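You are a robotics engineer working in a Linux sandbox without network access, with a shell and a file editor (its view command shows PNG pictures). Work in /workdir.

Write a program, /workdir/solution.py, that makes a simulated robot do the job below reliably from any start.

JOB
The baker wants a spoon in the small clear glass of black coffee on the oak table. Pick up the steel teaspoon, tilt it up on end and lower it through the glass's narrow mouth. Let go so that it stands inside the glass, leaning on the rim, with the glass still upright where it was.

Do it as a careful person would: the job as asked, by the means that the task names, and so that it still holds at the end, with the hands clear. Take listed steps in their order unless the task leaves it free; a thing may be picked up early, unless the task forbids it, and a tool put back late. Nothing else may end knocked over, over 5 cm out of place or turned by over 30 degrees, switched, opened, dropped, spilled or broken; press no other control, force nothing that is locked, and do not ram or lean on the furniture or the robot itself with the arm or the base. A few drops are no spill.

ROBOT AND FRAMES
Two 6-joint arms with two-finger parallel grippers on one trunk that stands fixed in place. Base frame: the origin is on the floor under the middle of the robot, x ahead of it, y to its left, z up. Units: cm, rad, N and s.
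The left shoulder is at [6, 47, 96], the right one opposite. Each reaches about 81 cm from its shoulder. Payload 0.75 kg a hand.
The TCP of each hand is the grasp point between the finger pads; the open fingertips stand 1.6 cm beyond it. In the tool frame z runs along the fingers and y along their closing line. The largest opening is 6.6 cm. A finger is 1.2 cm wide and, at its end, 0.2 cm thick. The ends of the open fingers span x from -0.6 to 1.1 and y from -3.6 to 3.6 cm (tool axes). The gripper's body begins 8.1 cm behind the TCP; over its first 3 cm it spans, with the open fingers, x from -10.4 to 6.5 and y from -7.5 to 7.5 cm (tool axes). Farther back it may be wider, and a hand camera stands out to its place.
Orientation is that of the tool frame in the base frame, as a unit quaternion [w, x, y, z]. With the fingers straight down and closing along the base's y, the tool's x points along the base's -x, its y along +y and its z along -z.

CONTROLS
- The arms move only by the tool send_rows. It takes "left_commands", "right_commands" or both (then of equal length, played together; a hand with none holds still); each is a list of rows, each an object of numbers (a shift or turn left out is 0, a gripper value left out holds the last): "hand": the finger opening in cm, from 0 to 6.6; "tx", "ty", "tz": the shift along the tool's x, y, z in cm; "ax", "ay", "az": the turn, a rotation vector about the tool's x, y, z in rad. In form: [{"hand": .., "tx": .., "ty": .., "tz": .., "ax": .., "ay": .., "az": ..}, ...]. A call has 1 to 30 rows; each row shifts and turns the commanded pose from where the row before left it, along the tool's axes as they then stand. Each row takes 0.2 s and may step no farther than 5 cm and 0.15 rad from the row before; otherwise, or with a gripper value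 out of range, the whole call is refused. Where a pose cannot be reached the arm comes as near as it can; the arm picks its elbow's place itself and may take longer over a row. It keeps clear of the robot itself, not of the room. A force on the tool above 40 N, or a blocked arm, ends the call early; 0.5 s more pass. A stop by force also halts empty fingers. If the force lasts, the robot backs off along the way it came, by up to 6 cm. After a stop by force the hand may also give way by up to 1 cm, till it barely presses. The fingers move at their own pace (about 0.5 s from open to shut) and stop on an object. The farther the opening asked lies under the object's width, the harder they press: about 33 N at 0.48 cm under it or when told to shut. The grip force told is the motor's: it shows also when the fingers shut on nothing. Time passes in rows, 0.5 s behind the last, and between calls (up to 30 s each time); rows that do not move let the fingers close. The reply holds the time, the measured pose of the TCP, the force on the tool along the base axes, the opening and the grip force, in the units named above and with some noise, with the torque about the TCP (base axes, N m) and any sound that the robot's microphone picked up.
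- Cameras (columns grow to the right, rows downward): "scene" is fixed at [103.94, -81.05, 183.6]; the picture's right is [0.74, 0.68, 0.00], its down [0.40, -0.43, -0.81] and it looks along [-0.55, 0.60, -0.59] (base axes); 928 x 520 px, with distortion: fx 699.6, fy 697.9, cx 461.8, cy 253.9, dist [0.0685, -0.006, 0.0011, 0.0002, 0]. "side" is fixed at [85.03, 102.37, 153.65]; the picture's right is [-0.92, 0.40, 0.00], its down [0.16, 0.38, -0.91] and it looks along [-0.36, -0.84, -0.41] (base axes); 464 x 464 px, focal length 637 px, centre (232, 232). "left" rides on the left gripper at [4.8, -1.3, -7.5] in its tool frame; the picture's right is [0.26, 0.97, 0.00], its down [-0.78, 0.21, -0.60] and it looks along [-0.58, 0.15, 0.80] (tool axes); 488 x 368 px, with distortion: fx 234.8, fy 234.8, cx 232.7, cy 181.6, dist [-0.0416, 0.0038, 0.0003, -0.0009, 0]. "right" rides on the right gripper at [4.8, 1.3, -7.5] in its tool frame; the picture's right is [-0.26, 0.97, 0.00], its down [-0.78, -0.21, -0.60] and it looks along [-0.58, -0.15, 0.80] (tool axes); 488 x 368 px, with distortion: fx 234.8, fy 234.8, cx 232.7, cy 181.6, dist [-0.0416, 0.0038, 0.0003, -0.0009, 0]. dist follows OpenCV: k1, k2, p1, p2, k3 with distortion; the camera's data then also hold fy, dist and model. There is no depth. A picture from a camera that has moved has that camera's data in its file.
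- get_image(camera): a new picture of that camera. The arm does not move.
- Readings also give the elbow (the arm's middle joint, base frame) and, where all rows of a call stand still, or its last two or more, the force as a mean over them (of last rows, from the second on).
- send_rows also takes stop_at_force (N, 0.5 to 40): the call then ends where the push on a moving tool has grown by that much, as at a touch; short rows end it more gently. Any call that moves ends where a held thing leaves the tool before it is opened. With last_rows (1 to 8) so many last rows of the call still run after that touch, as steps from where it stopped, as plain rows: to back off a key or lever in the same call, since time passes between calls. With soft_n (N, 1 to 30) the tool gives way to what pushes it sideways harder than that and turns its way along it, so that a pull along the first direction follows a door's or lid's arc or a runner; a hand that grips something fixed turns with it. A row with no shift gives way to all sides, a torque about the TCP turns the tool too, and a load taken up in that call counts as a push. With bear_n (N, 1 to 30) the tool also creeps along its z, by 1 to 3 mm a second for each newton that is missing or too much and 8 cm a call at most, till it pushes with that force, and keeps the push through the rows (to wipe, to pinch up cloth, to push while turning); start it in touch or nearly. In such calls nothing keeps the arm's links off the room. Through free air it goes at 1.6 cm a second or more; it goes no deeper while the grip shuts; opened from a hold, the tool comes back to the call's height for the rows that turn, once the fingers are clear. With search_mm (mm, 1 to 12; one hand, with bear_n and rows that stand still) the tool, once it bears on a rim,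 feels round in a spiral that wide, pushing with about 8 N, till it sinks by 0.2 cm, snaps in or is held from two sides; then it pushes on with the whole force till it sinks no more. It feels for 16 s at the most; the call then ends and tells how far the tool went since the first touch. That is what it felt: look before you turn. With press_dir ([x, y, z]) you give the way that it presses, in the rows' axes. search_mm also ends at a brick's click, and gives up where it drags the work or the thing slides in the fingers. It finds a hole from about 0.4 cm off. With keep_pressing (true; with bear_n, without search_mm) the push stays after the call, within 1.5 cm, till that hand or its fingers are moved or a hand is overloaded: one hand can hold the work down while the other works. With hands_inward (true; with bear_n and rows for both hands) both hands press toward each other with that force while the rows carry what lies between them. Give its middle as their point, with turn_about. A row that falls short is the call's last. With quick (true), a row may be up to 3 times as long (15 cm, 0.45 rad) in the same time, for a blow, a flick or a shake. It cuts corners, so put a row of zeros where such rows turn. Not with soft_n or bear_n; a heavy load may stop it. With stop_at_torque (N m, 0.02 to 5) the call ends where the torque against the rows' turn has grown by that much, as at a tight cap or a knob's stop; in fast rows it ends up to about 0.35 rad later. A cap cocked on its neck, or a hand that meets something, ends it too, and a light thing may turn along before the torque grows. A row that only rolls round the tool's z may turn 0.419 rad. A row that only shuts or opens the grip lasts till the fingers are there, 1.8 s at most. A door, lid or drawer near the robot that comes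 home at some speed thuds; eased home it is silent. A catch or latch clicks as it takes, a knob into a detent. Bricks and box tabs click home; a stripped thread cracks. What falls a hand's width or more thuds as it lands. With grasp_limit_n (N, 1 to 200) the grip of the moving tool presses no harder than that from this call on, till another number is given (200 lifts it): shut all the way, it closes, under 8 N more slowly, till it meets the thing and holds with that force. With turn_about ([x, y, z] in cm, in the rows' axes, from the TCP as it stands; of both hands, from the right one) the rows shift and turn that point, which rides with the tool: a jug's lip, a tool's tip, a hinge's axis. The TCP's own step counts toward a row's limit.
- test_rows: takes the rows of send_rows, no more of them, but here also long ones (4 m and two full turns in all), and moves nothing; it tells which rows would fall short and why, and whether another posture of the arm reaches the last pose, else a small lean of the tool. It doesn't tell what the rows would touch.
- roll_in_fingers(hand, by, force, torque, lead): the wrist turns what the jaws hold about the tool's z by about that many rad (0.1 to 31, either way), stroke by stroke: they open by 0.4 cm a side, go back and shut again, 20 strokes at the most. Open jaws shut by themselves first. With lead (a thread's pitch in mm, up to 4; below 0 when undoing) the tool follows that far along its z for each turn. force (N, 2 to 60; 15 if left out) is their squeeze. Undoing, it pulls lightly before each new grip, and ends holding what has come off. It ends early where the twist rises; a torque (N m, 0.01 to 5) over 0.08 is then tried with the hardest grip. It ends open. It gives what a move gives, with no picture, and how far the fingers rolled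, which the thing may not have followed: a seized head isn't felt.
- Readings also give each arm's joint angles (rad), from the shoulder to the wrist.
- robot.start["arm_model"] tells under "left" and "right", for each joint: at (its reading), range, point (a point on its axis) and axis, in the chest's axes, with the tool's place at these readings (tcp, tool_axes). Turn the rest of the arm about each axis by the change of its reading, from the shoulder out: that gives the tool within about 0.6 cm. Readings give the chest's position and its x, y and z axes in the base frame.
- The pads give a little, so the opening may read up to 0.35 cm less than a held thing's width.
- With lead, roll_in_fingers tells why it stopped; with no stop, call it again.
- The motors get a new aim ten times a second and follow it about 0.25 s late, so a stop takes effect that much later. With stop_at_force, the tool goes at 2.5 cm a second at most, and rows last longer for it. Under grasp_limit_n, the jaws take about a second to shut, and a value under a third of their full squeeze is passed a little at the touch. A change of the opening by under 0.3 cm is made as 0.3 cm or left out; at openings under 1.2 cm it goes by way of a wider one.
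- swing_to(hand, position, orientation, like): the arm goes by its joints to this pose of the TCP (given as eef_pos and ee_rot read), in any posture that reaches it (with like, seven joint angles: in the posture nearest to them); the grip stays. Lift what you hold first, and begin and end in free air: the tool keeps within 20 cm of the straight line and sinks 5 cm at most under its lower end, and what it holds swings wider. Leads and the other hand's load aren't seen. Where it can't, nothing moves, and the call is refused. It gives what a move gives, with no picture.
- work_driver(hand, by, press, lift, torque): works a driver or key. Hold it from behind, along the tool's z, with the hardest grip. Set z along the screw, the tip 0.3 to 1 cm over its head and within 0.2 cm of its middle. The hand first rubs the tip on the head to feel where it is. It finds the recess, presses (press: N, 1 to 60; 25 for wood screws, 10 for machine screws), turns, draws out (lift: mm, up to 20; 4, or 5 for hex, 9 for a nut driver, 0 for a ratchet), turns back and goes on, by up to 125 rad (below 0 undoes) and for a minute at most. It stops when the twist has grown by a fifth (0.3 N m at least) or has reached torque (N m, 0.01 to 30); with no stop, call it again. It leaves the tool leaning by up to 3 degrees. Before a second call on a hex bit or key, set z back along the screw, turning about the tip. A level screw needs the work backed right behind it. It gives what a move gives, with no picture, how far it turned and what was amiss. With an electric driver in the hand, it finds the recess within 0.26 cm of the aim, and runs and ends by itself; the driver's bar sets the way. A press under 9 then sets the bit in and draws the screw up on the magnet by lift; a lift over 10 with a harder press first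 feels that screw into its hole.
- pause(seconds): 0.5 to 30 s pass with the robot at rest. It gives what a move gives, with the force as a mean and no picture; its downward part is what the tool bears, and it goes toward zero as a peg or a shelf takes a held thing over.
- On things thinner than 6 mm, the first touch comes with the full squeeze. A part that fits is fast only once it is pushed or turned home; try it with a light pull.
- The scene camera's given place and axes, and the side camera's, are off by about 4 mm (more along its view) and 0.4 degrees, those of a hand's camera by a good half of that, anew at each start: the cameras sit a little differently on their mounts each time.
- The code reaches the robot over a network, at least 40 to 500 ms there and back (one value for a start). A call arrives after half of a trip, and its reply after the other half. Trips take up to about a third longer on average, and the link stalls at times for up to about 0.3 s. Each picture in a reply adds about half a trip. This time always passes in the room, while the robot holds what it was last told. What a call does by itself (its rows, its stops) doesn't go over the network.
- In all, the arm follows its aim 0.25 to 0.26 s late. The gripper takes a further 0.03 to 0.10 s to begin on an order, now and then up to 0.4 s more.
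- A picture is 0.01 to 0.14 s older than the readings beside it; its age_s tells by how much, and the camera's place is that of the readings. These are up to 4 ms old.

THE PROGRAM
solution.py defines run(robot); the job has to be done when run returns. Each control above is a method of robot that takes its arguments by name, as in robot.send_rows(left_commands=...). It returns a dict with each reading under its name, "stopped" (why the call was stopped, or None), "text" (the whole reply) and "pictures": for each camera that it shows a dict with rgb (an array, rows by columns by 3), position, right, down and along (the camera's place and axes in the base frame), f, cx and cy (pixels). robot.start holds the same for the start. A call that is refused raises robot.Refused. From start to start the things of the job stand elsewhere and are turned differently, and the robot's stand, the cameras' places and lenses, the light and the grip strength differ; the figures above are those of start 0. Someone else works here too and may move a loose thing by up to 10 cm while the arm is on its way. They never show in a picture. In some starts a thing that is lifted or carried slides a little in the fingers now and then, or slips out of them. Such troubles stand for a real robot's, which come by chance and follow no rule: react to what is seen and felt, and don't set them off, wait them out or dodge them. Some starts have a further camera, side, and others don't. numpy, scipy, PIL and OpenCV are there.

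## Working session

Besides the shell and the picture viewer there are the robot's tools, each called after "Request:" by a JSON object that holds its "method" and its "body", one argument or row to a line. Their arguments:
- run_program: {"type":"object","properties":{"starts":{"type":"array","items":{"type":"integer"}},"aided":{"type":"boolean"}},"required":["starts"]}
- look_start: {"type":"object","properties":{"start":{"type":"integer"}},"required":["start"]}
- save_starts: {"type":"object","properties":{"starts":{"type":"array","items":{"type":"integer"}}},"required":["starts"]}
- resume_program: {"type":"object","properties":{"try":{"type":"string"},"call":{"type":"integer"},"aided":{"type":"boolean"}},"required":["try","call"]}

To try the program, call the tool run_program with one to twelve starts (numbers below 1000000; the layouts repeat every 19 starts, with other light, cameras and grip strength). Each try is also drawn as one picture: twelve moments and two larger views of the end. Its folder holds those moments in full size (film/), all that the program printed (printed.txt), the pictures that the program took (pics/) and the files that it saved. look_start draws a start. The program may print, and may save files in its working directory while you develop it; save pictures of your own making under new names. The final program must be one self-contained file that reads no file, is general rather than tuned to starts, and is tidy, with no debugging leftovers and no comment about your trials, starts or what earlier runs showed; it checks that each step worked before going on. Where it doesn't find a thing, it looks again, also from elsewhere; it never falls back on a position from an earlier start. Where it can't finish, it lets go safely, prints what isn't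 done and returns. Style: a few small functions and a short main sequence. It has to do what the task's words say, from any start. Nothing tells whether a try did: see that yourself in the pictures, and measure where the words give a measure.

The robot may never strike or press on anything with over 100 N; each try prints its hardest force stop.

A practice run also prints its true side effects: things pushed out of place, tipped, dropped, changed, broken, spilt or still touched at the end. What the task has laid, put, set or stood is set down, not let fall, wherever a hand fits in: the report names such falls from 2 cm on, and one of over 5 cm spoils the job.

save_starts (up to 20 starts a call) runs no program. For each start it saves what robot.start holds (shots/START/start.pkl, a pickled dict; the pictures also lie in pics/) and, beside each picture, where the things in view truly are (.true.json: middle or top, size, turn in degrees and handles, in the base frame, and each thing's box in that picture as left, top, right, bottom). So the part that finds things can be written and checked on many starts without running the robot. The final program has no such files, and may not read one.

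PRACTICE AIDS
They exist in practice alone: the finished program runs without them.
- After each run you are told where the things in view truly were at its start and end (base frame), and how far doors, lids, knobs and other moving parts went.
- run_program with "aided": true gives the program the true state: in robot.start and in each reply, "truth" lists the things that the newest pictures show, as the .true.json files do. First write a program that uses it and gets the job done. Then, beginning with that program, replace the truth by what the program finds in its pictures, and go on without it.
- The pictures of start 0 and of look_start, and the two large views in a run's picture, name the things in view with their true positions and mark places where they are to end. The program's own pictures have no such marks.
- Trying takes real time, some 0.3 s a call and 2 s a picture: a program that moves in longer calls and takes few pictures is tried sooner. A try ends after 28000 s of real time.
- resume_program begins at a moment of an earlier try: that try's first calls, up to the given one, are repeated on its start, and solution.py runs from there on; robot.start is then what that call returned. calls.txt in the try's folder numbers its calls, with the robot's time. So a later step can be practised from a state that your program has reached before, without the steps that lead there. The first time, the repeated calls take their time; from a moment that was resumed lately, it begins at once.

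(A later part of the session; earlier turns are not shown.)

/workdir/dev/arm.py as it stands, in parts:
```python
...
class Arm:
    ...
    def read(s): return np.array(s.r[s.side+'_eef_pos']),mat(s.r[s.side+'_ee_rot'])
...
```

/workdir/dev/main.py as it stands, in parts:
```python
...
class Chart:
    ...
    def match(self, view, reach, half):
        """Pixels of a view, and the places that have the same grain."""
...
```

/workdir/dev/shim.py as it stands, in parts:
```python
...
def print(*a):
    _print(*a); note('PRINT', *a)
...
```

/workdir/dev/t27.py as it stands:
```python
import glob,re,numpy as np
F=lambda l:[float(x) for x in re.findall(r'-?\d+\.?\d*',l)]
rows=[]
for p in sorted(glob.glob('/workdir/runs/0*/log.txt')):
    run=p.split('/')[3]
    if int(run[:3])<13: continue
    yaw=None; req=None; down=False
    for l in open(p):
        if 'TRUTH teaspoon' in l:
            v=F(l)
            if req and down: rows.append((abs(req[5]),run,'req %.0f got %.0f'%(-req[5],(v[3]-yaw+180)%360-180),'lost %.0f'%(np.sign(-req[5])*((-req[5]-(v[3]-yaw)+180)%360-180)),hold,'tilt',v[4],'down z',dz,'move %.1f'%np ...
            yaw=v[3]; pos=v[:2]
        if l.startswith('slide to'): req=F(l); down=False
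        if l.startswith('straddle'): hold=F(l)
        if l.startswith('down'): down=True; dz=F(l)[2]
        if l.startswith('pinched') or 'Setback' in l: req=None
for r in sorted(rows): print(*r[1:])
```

```bash
cd /workdir; cat > dev/t29.py <<'E'
import glob,re,numpy as np
F=lambda l:[float(x) for x in re.findall(r'-?\d+\.?\d*',l)]
R=[]
for p in sorted(glob.glob('/workdir/runs/0*/log.txt')):
    run=p.split('/')[3]; L=open(p).read().split('\n')
    if int(run[:3])<10: continue
    for i,l in enumerate(L):
        if 'TRUTH teaspoon' in l: sp=F(l)
        if l.startswith('straddle'): hold=F(l)
        if l.startswith('down'): dn=F(l)
        if l.startswith('pinched'):
            rest=L[i+1:i+8]; slip=any('slipped' in x for x in rest[:6]); nx=next(x for x in rest if re.match(r' +(left|right) \d',x)); txt=[x for x in rest[:4] if 'TEXT' in x and 'stops so far' not in x]
            R.append((slip,run,'gap',F(l)[0],'->',F(nx)[4],'tilt',sp[4],'down',dn[:3],'hold',hold,'F',F(L[i-1])[5:8],txt and txt[0][11:130]))
for r in sorted(R,key=lambda r:(not r[0],r[3])): print(*r)
E
python dev/t29.py | cut -c1-230
```

```text
True 018_start41 gap 0.16 -> 0.0 tilt 18.0 down [-0.13, -0.06, 0.42] hold [-2.8, 17.0, 0.0, -9.0, 1.0] F [-2.6, 0.6, 6.3] stopped in row 6 (left hand): the held thing left the tool; the commanded pose is now the measured one
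True 013_start12 gap 0.17 -> 0.0 tilt 13.0 down [0.04, -0.09, 0.53] hold [-2.8, 22.0, 0.0, 9.0, 1.0] F [-12.1, 4.7, 0.3] []
True 016_start41 gap 0.61 -> 0.0 tilt 176.0 down [-0.07, 0.05, 0.56] hold [-2.8, 17.0, 0.0, 9.0, 1.0] F [-5.4, 0.7, 3.4] stopped in row 6 (left hand): the held thing left the tool; the commanded pose is now the measured one
True 010_start0 gap 0.62 -> 0.0 tilt 18.0 down [0.02, 0.07, 0.08] hold [-2.8, 22.0, 0.0, 0.0, 1.0] F [3.0, -2.6, 8.7] []
True 010_start0 gap 0.62 -> 0.0 tilt 13.0 down [0.06, 0.01, -0.1] hold [-2.8, 22.0, 0.0, 0.0, 1.0] F [19.6, -15.5, 8.4] []
True 010_start0 gap 0.62 -> 0.0 tilt 13.0 down [0.07, 0.08, -0.06] hold [-2.8, 17.0, 0.0, 0.0, 1.0] F [7.3, -6.7, 3.4] []
True 010_start0 gap 0.62 -> 0.0 tilt 18.0 down [-0.16, -0.02, -0.01] hold [-2.8, 17.0, 0.0, 0.0, 1.0] F [-2.4, 3.8, 0.5] []
True 010_start13 gap 0.62 -> 0.0 tilt 13.0 down [-0.06, -0.14, -0.1] hold [-2.8, 12.0, 0.0, 0.0, 1.0] F [4.0, -1.4, 11.7] []
True 010_start18 gap 0.62 -> 0.0 tilt 13.0 down [-0.02, -0.08, 0.17] hold [-2.8, 12.0, 0.0, 0.0, 1.0] F [3.7, -3.9, 8.1] []
True 010_start12 gap 0.64 -> 0.0 tilt 13.0 down [-0.01, 0.09, 0.6] hold [-2.8, 17.0, 0.0, 0.0, 1.0] F [5.3, -1.7, 2.8] []
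True 010_start0 gap 0.65 -> 0.0 tilt 0.0 down [0.15, 0.04, 0.25] hold [-2.8, 12.0, 0.0, 0.0, 1.0] F [-21.9, 17.0, 0.1] []
True 010_start13 gap 0.65 -> 0.0 tilt 13.0 down [0.15, 0.02, -0.01] hold [-2.8, 12.0, 0.0, 0.0, 1.0] F [-10.9, 3.9, 7.6] []
True 013_start2 gap 0.65 -> 0.0 tilt 13.0 down [0.16, -0.17, -0.04] hold [-2.8, 17.0, 0.0, 0.0, 1.0] F [21.8, -13.8, 8.7] []
True 013_start21 gap 0.65 -> 0.0 tilt 18.0 down [0.08, 0.0, -0.22] hold [-2.8, 22.0, 0.0, 0.0, 1.0] F [-10.9, 6.2, 0.8] []
True 013_start22 gap 0.65 -> 0.0 tilt 18.0 down [0.06, 0.01, -0.16] hold [-2.8, 22.0, 0.0, 0.0, 1.0] F [8.7, -4.9, 10.9] []
True 016_start37 gap 0.65 -> 0.0 tilt 13.0 down [-0.04, -0.03, 0.08] hold [-2.8, 12.0, 0.0, 0.0, 1.0] F [6.3, -6.2, 14.8] stopped in row 6 (left hand): the held thing left the tool; the commanded pose is now the measured one
True 016_start44 gap 0.65 -> 0.0 tilt 0.0 down [0.02, 0.01, 0.21] hold [-2.8, 12.0, 0.0, 0.0, 1.0] F [2.4, -3.3, 9.7] stopped in row 6 (left hand): the held thing left the tool; the commanded pose is now the measured one
True 017_start35 gap 0.65 -> 0.0 tilt 18.0 down [0.07, -0.03, -0.12] hold [-2.8, 12.0, 0.0, 0.0, 1.0] F [9.0, -5.4, 14.0] stopped in row 6 (left hand): the held thing left the tool; the commanded pose is now the measured one
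True 017_start35 gap 0.65 -> 0.0 tilt 13.0 down [0.07, -0.06, 0.04] hold [-2.8, 12.0, 0.0, 0.0, 1.0] F [1.0, -2.9, 10.2] stopped in row 6 (left hand): the held thing left the tool; the commanded pose is now the measured one
True 019_start68 gap 0.65 -> 0.0 tilt 0.0 down [0.03, 0.0, 0.03] hold [-2.8, 12.0, 0.0, 0.0, 1.0] F [1.4, -2.3, 11.0] stopped in row 7 (left hand): the held thing left the tool; the commanded pose is now the measured one
True 016_start45 gap 0.66 -> 0.0 tilt 0.0 down [-0.03, -0.23, 0.12] hold [-2.8, 12.0, 0.0, 0.0, 1.0] F [-3.0, 1.1, 4.9] stopped in row 6 (left hand): the held thing left the tool; the commanded pose is now the measured one
True 010_start2 gap 0.67 -> 0.0 tilt 13.0 down [-0.03, -0.16, -0.14] hold [-2.8, 17.0, 0.0, -9.0, 1.0] F [9.6, -10.0, 7.0] []
True 016_start37 gap 0.67 -> 0.0 tilt 5.0 down [0.03, -0.12, 0.26] hold [-2.8, 12.0, 0.0, -9.0, 1.0] F [1.7, -2.1, 6.8] stopped in row 5 (left hand): the held thing left the tool; the commanded pose is now the measured one
True 017_start47 gap 0.67 -> 0.0 tilt 0.0 down [0.05, -0.0, -0.17] hold [-2.8, 22.0, 0.0, 0.0, 1.0] F [11.2, -6.6, 12.0] stopped in row 7 (left hand): the held thing left the tool; the commanded pose is now the measured one
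True 010_start2 gap 0.69 -> 0.0 tilt 5.0 down [0.01, 0.04, -0.1] hold [-2.8, 17.0, 0.0, 0.0, 1.0] F [15.5, -16.2, 9.1] []
False 016_start39 gap 0.14 -> 0.14 tilt 18.0 down [0.05, -0.24, -0.28] hold [-2.8, 22.0, 0.0, -9.0, 1.0] F [10.7, -7.6, 13.3] []
False 016_start40 gap 0.14 -> 0.14 tilt 18.0 down [0.05, -0.08, -0.2] hold [-2.8, 22.0, 0.0, -9.0, 1.0] F [-3.7, 1.3, 8.5] []
False 017_start48 gap 0.14 -> 0.14 tilt 18.0 down [0.02, 0.04, 0.24] hold [-2.8, 22.0, 0.0, -9.0, 1.0] F [-6.5, 5.2, 5.5] []
False 015_start29 gap 0.15 -> 0.15 tilt 18.0 down [-0.02, 0.03, 0.35] hold [-2.8, 17.0, 0.0, -9.0, 1.0] F [-5.4, 4.8, 1.7] []
False 015_start36 gap 0.15 -> 0.15 tilt 18.0 down [0.01, -0.08, -0.08] hold [-2.8, 17.0, 0.0, -9.0, 1.0] F [1.3, -3.1, 10.4] []
False 017_start52 gap 0.15 -> 0.15 tilt 155.0 down [-0.0, -0.11, 0.32] hold [-2.8, 22.0, 0.0, 0.0, 1.0] F [9.3, -4.7, 8.4] []
False 018_start55 gap 0.15 -> 0.15 tilt 18.0 down [0.22, -0.04, 0.38] hold [-2.8, 12.0, 0.0, -9.0, 1.0] F [6.1, -3.8, 11.3] []
False 018_start60 gap 0.15 -> 0.15 tilt 18.0 down [-0.11, 0.05, -0.01] hold [-2.8, 22.0, 0.0, -9.0, 1.0] F [10.7, -8.6, 9.5] []
False 013_start17 gap 0.16 -> 0.16 tilt 18.0 down [0.03, -0.02, 0.24] hold [-2.8, 22.0, 0.0, -9.0, 1.0] F [4.6, -4.2, 2.3] []
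False 013_start20 gap 0.16 -> 0.14 tilt 18.0 down [-0.09, -0.31, -0.19] hold [-2.8, 22.0, 0.0, -9.0, 1.0] F [13.4, -12.5, 15.3] []
False 016_start41 gap 0.16 -> 0.14 tilt 13.0 down [-0.06, -0.01, 0.14] hold [-2.8, 17.0, 0.0, 9.0, 1.0] F [11.6, -4.0, 9.4] []
False 016_start41 gap 0.16 -> 0.14 tilt 13.0 down [-0.02, -0.07, 0.15] hold [-2.8, 22.0, 0.0, 9.0, 1.0] F [9.1, -2.8, 8.9] []
False 019_start70 gap 0.16 -> 0.16 tilt 13.0 down [0.05, -0.01, 0.14] hold [-2.8, 22.0, 0.0, 9.0, 1.0] F [-2.5, 0.1, 5.5] []
False 015_start31 gap 0.17 -> 0.17 tilt 13.0 down [-0.02, 0.08, 0.22] hold [-2.8, 22.0, 0.0, 9.0, 1.0] F [-19.5, 9.7, 1.2] []
False 015_start32 gap 0.17 -> 0.17 tilt 18.0 down [0.03, 0.09, -0.14] hold [-2.8, 22.0, 0.0, -9.0, 1.0] F [19.1, -11.5, 2.5] []
False 015_start37 gap 0.59 -> 0.59 tilt 13.0 down [0.07, 0.01, 0.17] hold [-2.8, 17.0, 0.0, 0.0, 1.0] F [-0.8, -0.6, 6.8] []
False 013_start8 gap 0.6 -> 0.17 tilt 13.0 down [0.16, -0.15, 0.15] hold [-2.8, 17.0, 0.0, 0.0, 1.0] F [8.1, -5.5, 11.8] []
False 018_start59 gap 0.6 -> 0.6 tilt 18.0 down [0.1, 0.04, 0.49] hold [-2.8, 22.0, 0.0, -9.0, 1.0] F [14.4, -10.9, 10.5] []
False 019_start66 gap 0.6 -> 0.6 tilt 13.0 down [0.23, -0.17, -0.02] hold [-2.8, 12.0, 0.0, 0.0, 1.0] F [10.7, -6.6, 15.1] []
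False 016_start44 gap 0.61 -> 0.61 tilt 13.0 down [0.05, -0.03, 0.21] hold [-2.8, 12.0, 0.0, 0.0, 1.0] F [-5.8, 3.0, 3.2] []
False 017_start50 gap 0.61 -> 0.61 tilt 13.0 down [0.24, -0.15, -0.28] hold [-2.8, 22.0, 0.0, 0.0, 1.0] F [18.5, -8.0, 10.2] []
False 018_start57 gap 0.61 -> 0.61 tilt 18.0 down [-0.01, -0.04, -0.05] hold [-2.8, 22.0, 0.0, 0.0, 1.0] F [18.9, -10.2, 5.4] []
False 010_start8 gap 0.62 -> 0.62 tilt 13.0 down [0.09, 0.1, 0.16] hold [-2.8, 12.0, 0.0, -9.0, 1.0] F [5.2, -4.0, 7.2] []
False 013_start1 gap 0.62 -> 0.62 tilt 18.0 down [0.04, 0.04, 0.15] hold [-2.8, 12.0, 0.0, 0.0, 1.0] F [-21.2, 13.7, 0.0] []
False 013_start21 gap 0.62 -> 0.62 tilt 13.0 down [0.05, 0.18, -0.16] hold [-2.8, 17.0, 0.0, 0.0, 1.0] F [-4.9, 2.4, 6.7] []
False 015_start27 gap 0.62 -> 0.62 tilt 18.0 down [0.12, 0.06, -0.39] hold [-2.8, 22.0, 0.0, 0.0, 1.0] F [7.6, -5.5, 0.5] []
False 016_start43 gap 0.62 -> 0.62 tilt 0.0 down [0.01, 0.02, 0.44] hold [-2.8, 7.0, 0.0, 0.0, 1.0] F [-19.6, 4.8, -0.5] []
False 017_start38 gap 0.62 -> 0.62 tilt 18.0 down [0.08, 0.11, 0.07] hold [-2.8, 22.0, 0.0, 0.0, 1.0] F [21.3, -15.9, 9.2] []
False 019_start65 gap 0.62 -> 0.62 tilt 18.0 down [0.03, 0.09, 0.22] hold [-2.8, 17.0, 0.0, 0.0, 1.0] F [-8.9, 5.7, 3.1] []
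False 020_start31 gap 0.62 -> 0.62 tilt 13.0 down [0.31, -0.05, 0.2] hold [-2.8, 22.0, 0.0, 0.0, 1.0] F [1.8, -0.1, 8.9] []
False 013_start24 gap 0.63 -> 0.63 tilt 5.0 down [0.02, -0.12, 0.03] hold [-2.8, 12.0, 0.0, 0.0, 1.0] F [20.7, -7.7, 5.2] []
False 016_start37 gap 0.63 -> 0.63 tilt 13.0 down [-0.0, 0.03, 0.14] hold [-2.8, 12.0, 0.0, 0.0, 1.0] F [-2.2, 1.7, 9.8] []
False 017_start41 gap 0.63 -> 0.16 tilt 13.0 down [-0.02, -0.0, 0.33] hold [-2.8, 12.0, 0.0, 0.0, 1.0] F [9.3, -2.9, 15.4] []
False 018_start52 gap 0.63 -> 0.62 tilt 176.0 down [0.09, 0.13, 0.21] hold [-2.8, 22.0, 0.0, 0.0, 1.0] F [-7.3, 5.6, 2.9] []
False 019_start74 gap 0.63 -> 0.63 tilt 18.0 down [0.22, -0.11, 0.24] hold [-2.8, 17.0, 0.0, 0.0, 1.0] F [8.1, -5.0, 5.3] []
False 010_start12 gap 0.64 -> 0.64 tilt 18.0 down [-0.0, 0.18, 0.53] hold [-2.8, 22.0, 0.0, 0.0, 1.0] F [7.5, -0.9, 12.9] []
False 013_start12 gap 0.64 -> 0.64 tilt 13.0 down [-0.1, 0.12, 0.6] hold [-2.8, 17.0, 0.0, 0.0, 1.0] F [-5.9, 3.8, 6.4] []
False 013_start22 gap 0.64 -> 0.64 tilt 13.0 down [0.05, 0.11, -0.12] hold [-2.8, 17.0, 0.0, 0.0, 1.0] F [13.6, -6.3, 5.5] []
False 015_start28 gap 0.64 -> 0.66 tilt 0.0 down [0.15, -0.12, -0.16] hold [-2.8, 17.0, 0.0, 0.0, 1.0] F [13.0, -8.0, 9.9] []
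False 016_start31 gap 0.64 -> 0.17 tilt 0.0 down [0.05, 0.01, 0.24] hold [-2.8, 22.0, 0.0, 9.0, 1.0] F [2.6, -0.5, 8.6] []
False 016_start45 gap 0.64 -> 0.62 tilt 13.0 down [-0.14, -0.1, 0.07] hold [-2.8, 12.0, 0.0, 0.0, 1.0] F [7.4, -2.4, 4.4] []
False 016_start54 gap 0.64 -> 0.64 tilt 0.0 down [-0.03, -0.02, 0.1] hold [-2.8, 12.0, 0.0, 0.0, 1.0] F [6.2, -4.2, 9.7] []
False 017_start31 gap 0.64 -> 0.64 tilt 13.0 down [0.08, 0.1, 0.26] hold [-2.8, 22.0, 0.0, 0.0, 1.0] F [6.0, -1.6, 10.1] []
False 018_start58 gap 0.64 -> 0.64 tilt 18.0 down [0.01, -0.11, -0.15] hold [-2.8, 17.0, 0.0, 0.0, 1.0] F [-13.4, 8.2, 2.7] []
False 018_start61 gap 0.64 -> 0.64 tilt 0.0 down [0.05, 0.01, -0.02] hold [-2.8, 22.0, 0.0, 0.0, 1.0] F [11.3, -9.1, 10.8] []
False 019_start61 gap 0.64 -> 0.64 tilt 0.0 down [0.14, -0.26, -0.04] hold [-2.8, 22.0, 0.0, 0.0, 1.0] F [4.2, -4.7, 10.2] []
False 019_start71 gap 0.64 -> 0.64 tilt 18.0 down [-0.11, -0.06, -0.1] hold [-2.8, 2.0, 0.0, 0.0, 1.0] F [7.5, 6.7, 9.7] []
False 010_start0 gap 0.65 -> 0.65 tilt 5.0 down [-0.02, -0.03, 0.12] hold [-2.8, 12.0, 0.0, 0.0, 1.0] F [18.7, -14.2, 8.3] []
False 010_start10 gap 0.65 -> 0.65 tilt 18.0 down [-0.09, 0.05, -0.03] hold [-2.8, 12.0, 0.0, 0.0, 1.0] F [-4.9, 5.0, 0.1] []
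False 010_start11 gap 0.65 -> 0.65 tilt 0.0 down [-0.0, -0.02, 0.15] hold [-2.8, 12.0, 0.0, 0.0, 1.0] F [6.1, 0.2, 7.3] []
False 010_start17 gap 0.65 -> 0.65 tilt 18.0 down [-0.02, 0.09, 0.22] hold [-2.8, 12.0, 0.0, 0.0, 1.0] F [4.4, -2.9, 6.2] []
False 010_start18 gap 0.65 -> 0.65 tilt 5.0 down [0.02, -0.03, 0.14] hold [-2.8, 12.0, 0.0, 0.0, 1.0] F [-8.8, 6.7, 2.2] []
False 013_start13 gap 0.65 -> 0.65 tilt 13.0 down [-0.09, 0.07, -0.11] hold [-2.8, 7.0, 0.0, 0.0, 1.0] F [1.1, -1.0, 6.2] []
False 013_start2 gap 0.65 -> 0.64 tilt 18.0 down [0.24, -0.06, -0.21] hold [-2.8, 12.0, 0.0, 0.0, 1.0] F [-13.6, 9.2, 1.8] []
False 013_start23 gap 0.65 -> 0.65 tilt 18.0 down [0.08, -0.0, 0.08] hold [-2.8, 22.0, 0.0, 0.0, 1.0] F [21.9, -16.5, 8.7] []
False 014_start8 gap 0.65 -> 0.65 tilt 0.0 down [0.01, 0.02, 0.35] hold [-2.8, 12.0, 0.0, 0.0, 1.0] F [12.4, -11.4, 12.6] 7 left joints allow a turn about the tool's z of: [3.665, -2.443]
False 015_start30 gap 0.65 -> 0.65 tilt 0.0 down [-0.02, -0.14, -0.03] hold [-2.8, 12.0, 0.0, 0.0, 1.0] F [-13.5, 7.0, 1.0] []
False 015_start34 gap 0.65 -> 0.65 tilt 0.0 down [-0.06, -0.09, 0.12] hold [-2.8, 17.0, 0.0, 0.0, 1.0] F [-24.1, 9.2, -0.6] []
False 015_start35 gap 0.65 -> 0.65 tilt 13.0 down [0.04, 0.05, -0.04] hold [-2.8, 12.0, 0.0, 0.0, 1.0] F [6.9, -4.7, 11.5] []
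False 016_start35 gap 0.65 -> 0.65 tilt 13.0 down [0.08, 0.21, 0.07] hold [-2.8, 12.0, 0.0, 0.0, 1.0] F [7.6, -4.8, 8.4] []
False 017_start49 gap 0.65 -> 0.65 tilt 0.0 down [-0.01, 0.17, -0.25] hold [-2.8, 12.0, 0.0, 0.0, 1.0] F [4.4, -3.3, 11.7] []
False 017_start51 gap 0.65 -> 0.65 tilt 13.0 down [-0.02, 0.0, -0.39] hold [-2.8, 22.0, 0.0, 9.0, 1.0] F [21.2, -8.8, 7.1] []
False 017_start53 gap 0.65 -> 0.65 tilt 0.0 down [0.07, -0.1, -0.1] hold [-2.8, 17.0, 0.0, 0.0, 1.0] F [13.1, -4.4, 14.7] []
False 018_start41 gap 0.65 -> 0.65 tilt 13.0 down [0.05, -0.07, 0.22] hold [-2.8, 22.0, 0.0, 0.0, 1.0] F [12.7, -10.1, 14.3] []
False 018_start53 gap 0.65 -> 0.65 tilt 0.0 down [0.05, -0.05, -0.09] hold [-2.8, 22.0, 0.0, 0.0, 1.0] F [-2.4, 1.1, 7.9] []
False 018_start63 gap 0.65 -> 0.65 tilt 0.0 down [-0.0, -0.01, -0.14] hold [-2.8, 12.0, 0.0, 0.0, 1.0] F [-0.4, -1.2, 10.0] []
False 010_start15 gap 0.66 -> 0.66 tilt 0.0 down [-0.01, -0.03, 0.02] hold [-2.8, 17.0, 0.0, 0.0, 1.0] F [2.1, 0.8, 6.8] []
False 015_start26 gap 0.66 -> 0.66 tilt 0.0 down [0.01, -0.06, -0.17] hold [-2.8, 22.0, 0.0, 0.0, 1.0] F [7.2, -0.9, 10.7] []
False 016_start42 gap 0.66 -> 0.66 tilt 0.0 down [0.17, -0.05, 0.14] hold [-2.8, 22.0, 0.0, -9.0, 1.0] F [-2.2, 2.3, 8.0] []
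False 017_start46 gap 0.66 -> 0.63 tilt 13.0 down [-0.01, -0.03, 0.09] hold [-2.8, 2.0, 0.0, 0.0, 1.0] F [-6.8, 6.2, 4.8] []
False 019_start67 gap 0.66 -> 0.63 tilt 18.0 down [-0.29, -0.07, 0.1] hold [-2.8, 22.0, 0.0, -9.0, 1.0] F [11.2, -6.6, 14.8] []
False 019_start69 gap 0.66 -> 0.66 tilt 18.0 down [-0.01, -0.09, 0.12] hold [-2.8, 22.0, 0.0, 9.0, 1.0] F [-0.7, 0.8, 6.7] []
False 010_start2 gap 0.67 -> 0.67 tilt 13.0 down [0.14, -0.01, -0.16] hold [-2.8, 17.0, 0.0, 0.0, 1.0] F [15.0, -15.8, 9.1] []
False 015_start33 gap 0.67 -> 0.66 tilt 176.0 down [-0.04, 0.0, 0.19] hold [-2.8, 22.0, 0.0, 0.0, 1.0] F [8.8, -8.0, 9.3] []
False 017_start47 gap 0.67 -> 0.67 tilt 5.0 down [-0.09, -0.03, 0.03] hold [-2.8, 17.0, 0.0, 0.0, 1.0] F [13.2, -8.9, 7.1] []
False 019_start72 gap 0.67 -> 0.67 tilt 0.0 down [0.19, -0.04, -0.09] hold [-2.8, 17.0, 0.0, 0.0, 1.0] F [6.3, -2.9, 7.7] []
False 010_start13 gap 0.68 -> 0.68 tilt 0.0 down [0.06, 0.08, -0.08] hold [-2.8, 12.0, 0.0, 0.0, 1.0] F [10.1, -3.1, 13.2] []
False 013_start25 gap 0.68 -> 0.68 tilt 0.0 down [-0.03, 0.01, 0.18] hold [-2.8, 22.0, 0.0, 0.0, 1.0] F [-1.0, 0.3, 0.7] []
False 017_start35 gap 0.68 -> 0.68 tilt 18.0 down [-0.04, -0.0, 0.16] hold [-2.8, 12.0, 0.0, 0.0, 1.0] F [4.9, -2.9, 12.5] []
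False 018_start62 gap 0.68 -> 0.68 tilt 0.0 down [-0.06, 0.05, -0.08] hold [-2.8, 7.0, 0.0, 0.0, 1.0] F [20.0, -6.0, 7.6] []
False 019_start64 gap 0.68 -> 0.65 tilt 0.0 down [0.0, -0.04, -0.22] hold [-2.8, 22.0, 0.0, 0.0, 1.0] F [20.7, -6.3, 8.0] []
False 019_start68 gap 0.68 -> 0.68 tilt 18.0 down [0.01, -0.01, -0.05] hold [-2.8, 12.0, 0.0, 0.0, 1.0] F [7.6, -4.0, 13.2] []
False 019_start73 gap 0.68 -> 0.68 tilt 0.0 down [-0.01, 0.08, -0.19] hold [-2.8, 12.0, 0.0, 0.0, 1.0] F [-3.3, -1.0, 8.7] []
False 018_start56 gap 0.69 -> 0.69 tilt 5.0 down [0.03, -0.16, -0.05] hold [-2.8, 17.0, 0.0, 0.0, 1.0] F [13.3, -14.1, 16.3] []
False 020_start69 gap 0.69 -> 0.69 tilt 13.0 down [-0.04, 0.14, 0.17] hold [-2.8, 22.0, 0.0, 0.0, 1.0] F [-10.4, 5.7, 1.7] []
```

Request:
{"method": "run_program", "body": {
  "starts": [75,76,77,78,79,84,86,88,89,90,93,107],
  "aided": true
}}

```text
start 75: the program ran to its end; ended at 119 s after 78 calls; force stops 0; side effects: none; picture: runs/024_start75/film.png
truly, at the start (base frame, cm): teaspoon middle [53.8, 14.1, 90.7], turned 51.0 degrees; coffee glass middle [61.9, 7.3, 94.3], turned 111.0 degrees
truly, at the end (base frame, cm): teaspoon middle [62.7, 6.1, 96.4], turned 125.0 degrees; coffee glass middle [61.9, 7.3, 94.3], turned 111.0 degrees
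truly, parts that move: probe thermometer button slides from 0 (shut) to 4 (open) mm: -0 at the start, -0 to -0 on the way, -0 at the end
The spoon stands in the glass.

start 76: the program ran to its end; ended at 142 s after 84 calls; force stops 0; side effects: none; picture: runs/024_start76/film.png
truly, at the start (base frame, cm): teaspoon middle [63.4, 13.6, 90.7], turned 57.0 degrees; coffee glass middle [48.9, -2.6, 94.3], turned 52.0 degrees
truly, at the end (base frame, cm): teaspoon middle [49.7, -3.8, 96.4], turned 125.0 degrees; coffee glass middle [48.9, -2.6, 94.3], turned 52.0 degrees
truly, parts that move: probe thermometer button slides from 0 (shut) to 4 (open) mm: -0 at the start, -0 to -0 on the way, -0 at the end
The spoon stands in the glass.

start 77: the program ran to its end; ended at 135 s after 87 calls; force stops 0; side effects: none; picture: runs/024_start77/film.png
truly, at the start (base frame, cm): teaspoon middle [57.7, 18.1, 90.7], turned 70.0 degrees; coffee glass middle [58.8, -0.6, 94.3], turned -58.0 degrees
truly, at the end (base frame, cm): teaspoon middle [59.7, -1.8, 96.5], turned 138.0 degrees; coffee glass middle [58.8, -0.6, 94.3], turned -58.0 degrees
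truly, parts that move: probe thermometer button slides from 0 (shut) to 4 (open) mm: -0 at the start, -0 to -0 on the way, -0 at the end
The spoon stands in the glass.

start 78: the program ran to its end; ended at 160 s after 92 calls; force stops 0; side effects: none; picture: runs/024_start78/film.png
truly, at the start (base frame, cm): teaspoon middle [63.3, 13.9, 90.7], turned 129.0 degrees; coffee glass middle [61.2, 2.2, 94.3], turned -87.0 degrees
truly, at the end (base frame, cm): teaspoon middle [61.9, 0.9, 96.4], turned 124.0 degrees; coffee glass middle [61.2, 2.2, 94.3], turned -87.0 degrees
truly, parts that move: probe thermometer button slides from 0 (shut) to 4 (open) mm: -0 at the start, -0 to -0 on the way, -0 at the end
The spoon stands in the glass.

start 79: the program ran to its end; ended at 131 s after 85 calls; force stops 0; side effects: none; picture: runs/024_start79/film.png
truly, at the start (base frame, cm): teaspoon middle [58.1, 23.5, 90.7], turned 159.0 degrees; coffee glass middle [60.4, -1.1, 94.3], turned -77.0 degrees
truly, at the end (base frame, cm): teaspoon middle [61.3, -2.3, 96.4], turned 127.0 degrees; coffee glass middle [60.4, -1.1, 94.3], turned -77.0 degrees
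truly, parts that move: probe thermometer button slides from 0 (shut) to 4 (open) mm: -0 at the start, -0 to -0 on the way, -0 at the end
The spoon stands in the glass.

start 84: the program ran to its end; ended at 175 s after 96 calls; force stops 0; side effects: none; picture: runs/024_start84/film.png
truly, at the start (base frame, cm): teaspoon middle [57.6, 12.7, 90.7], turned 134.0 degrees; coffee glass middle [44.9, 0.5, 94.3], turned 106.0 degrees
truly, at the end (base frame, cm): teaspoon middle [45.2, -0.9, 96.4], turned 103.0 degrees; coffee glass middle [44.9, 0.5, 94.3], turned 106.0 degrees
truly, parts that move: probe thermometer button slides from 0 (shut) to 4 (open) mm: -0 at the start, -0 to -0 on the way, -0 at the end
Setback: the spoon is not where it was.
The spoon stands in the glass.

start 86: the program ran to its end; ended at 124 s after 88 calls; force stops 0; side effects: none; picture: runs/024_start86/film.png
truly, at the start (base frame, cm): teaspoon middle [55.7, 19.7, 90.7], turned 85.0 degrees; coffee glass middle [57.1, 0.4, 94.3], turned -124.0 degrees
truly, at the end (base frame, cm): teaspoon middle [58.2, -0.6, 96.4], turned 138.0 degrees; coffee glass middle [57.1, 0.4, 94.3], turned -124.0 degrees
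truly, parts that move: probe thermometer button slides from 0 (shut) to 4 (open) mm: -0 at the start, -0 to -0 on the way, -0 at the end
The spoon stands in the glass.

start 88: the program ran to its end; ended at 147 s after 99 calls; force stops 0; side effects: none; picture: runs/024_start88/film.png
truly, at the start (base frame, cm): teaspoon middle [59.6, 16.5, 90.7], turned -146.0 degrees; coffee glass middle [49.9, -0.9, 94.3], turned 15.0 degrees
truly, at the end (base frame, cm): teaspoon middle [51.2, -1.3, 96.5], turned 161.0 degrees; coffee glass middle [49.9, -0.9, 94.3], turned 15.0 degrees
truly, parts that move: probe thermometer button slides from 0 (shut) to 4 (open) mm: -0 at the start, -0 to -0 on the way, -0 at the end
Setback: the spoon is not where it was.
The spoon stands in the glass.

start 89: the program ran to its end; ended at 168 s after 104 calls; force stops 0; side effects: none; picture: runs/024_start89/film.png
truly, at the start (base frame, cm): teaspoon middle [59.3, 21.0, 90.7], turned 161.0 degrees; coffee glass middle [49.4, 6.5, 94.3], turned 128.0 degrees
truly, at the end (base frame, cm): teaspoon middle [50.8, 6.4, 96.4], turned 174.0 degrees; coffee glass middle [49.4, 6.5, 94.3], turned 128.0 degrees
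truly, parts that move: probe thermometer button slides from 0 (shut) to 4 (open) mm: -0 at the start, -0 to -0 on the way, -0 at the end
Setback: the spoon slipped out of the fingers.
The spoon stands in the glass.

start 90: the program ran to its end; ended at 154 s after 91 calls; force stops 0; side effects: none; picture: runs/024_start90/film.png
truly, at the start (base frame, cm): teaspoon middle [50.2, 9.9, 90.7], turned -141.0 degrees; coffee glass middle [55.1, -6.0, 94.3], turned -153.0 degrees
truly, at the end (base frame, cm): teaspoon middle [56.3, -6.9, 96.5], turned 138.0 degrees; coffee glass middle [55.1, -6.0, 94.3], turned -153.0 degrees
truly, parts that move: probe thermometer button slides from 0 (shut) to 4 (open) mm: -0 at the start, -0 to -0 on the way, -0 at the end
Setback: the spoon is not where it was.
The spoon stands in the glass.

start 93: the program ran to its end; ended at 198 s after 108 calls; force stops 0; side effects: none; picture: runs/024_start93/film.png
truly, at the start (base frame, cm): teaspoon middle [59.0, 23.2, 90.7], turned 110.0 degrees; coffee glass middle [56.5, -1.2, 94.3], turned -131.0 degrees
truly, at the end (base frame, cm): teaspoon middle [58.2, -2.1, 97.0], turned 171.0 degrees; coffee glass middle [56.5, -1.2, 94.3], turned -131.0 degrees
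truly, parts that move: probe thermometer button slides from 0 (shut) to 4 (open) mm: -0 at the start, -0 to -0 on the way, -0 at the end
Setback: the spoon is not where it was.
The spoon stands in the glass.

start 107: the program ran to its end; ended at 160 s after 101 calls; force stops 0; side effects: none; picture: runs/024_start107/film.png
truly, at the start (base frame, cm): teaspoon middle [59.6, 16.5, 90.7], turned -146.0 degrees; coffee glass middle [49.9, -0.9, 94.3], turned 15.0 degrees
truly, at the end (base frame, cm): teaspoon middle [51.1, -1.7, 96.4], turned 152.0 degrees; coffee glass middle [49.9, -0.9, 94.3], turned 15.0 degrees
truly, parts that move: probe thermometer button slides from 0 (shut) to 4 (open) mm: -0 at the start, -0 to -0 on the way, -0 at the end
Setback: the spoon is not where it was.
The spoon stands in the glass.
```

```bash
cd /workdir; python dev/t27.py | grep "^024"
```

```text
024_start75 req -30 got -31 lost -1 [1.0, 0.0, -10.0, 0.0, 1.0] tilt 13.0 down z -0.28 move 2.0
024_start86 req -60 got -50 lost 10 [1.0, 0.0, -5.0, 0.0, 1.0] tilt 18.0 down z 0.21 move 0.9
024_start77 req -60 got -49 lost 11 [1.0, 0.0, -10.0, 0.0, 1.0] tilt 18.0 down z 0.84 move 1.0
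024_start107 req 90 got 78 lost 12 [1.0, 0.0, 35.0, 0.0, 1.0] tilt 13.0 down z 0.27 move 5.1
024_start76 req -90 got -63 lost 27 [1.0, 0.0, -25.0, 0.0, 1.0] tilt 18.0 down z 0.12 move 2.0
024_start90 req 90 got 74 lost 16 [1.0, 0.0, 25.0, 0.0, 1.0] tilt 13.0 down z 0.21 move 1.4
024_start88 req 116 got 102 lost 14 [1.0, -20.0, 30.0, 0.0, 1.0] tilt 13.0 down z 0.26 move 5.1
024_start93 req -120 got -102 lost 18 [1.0, -15.0, -10.0, 0.0, 1.0] tilt 18.0 down z 0.32 move 0.4
024_start78 req -149 got -131 lost 18 [1.0, -20.0, -10.0, 0.0, 1.0] tilt 18.0 down z 0.19 move 2.5
024_start84 req -149 got -138 lost 11 [1.0, -25.0, -10.0, 0.0, -1.0] tilt 18.0 down z 0.14 move 3.3
024_start79 req -150 got -136 lost 14 [1.0, -10.0, 0.0, 0.0, -1.0] tilt 18.0 down z 0.29 move 1.1
024_start89 req 150 got 141 lost 10 [1.0, -15.0, 0.0, 0.0, -1.0] tilt 13.0 down z 0.48 move 0.3
```

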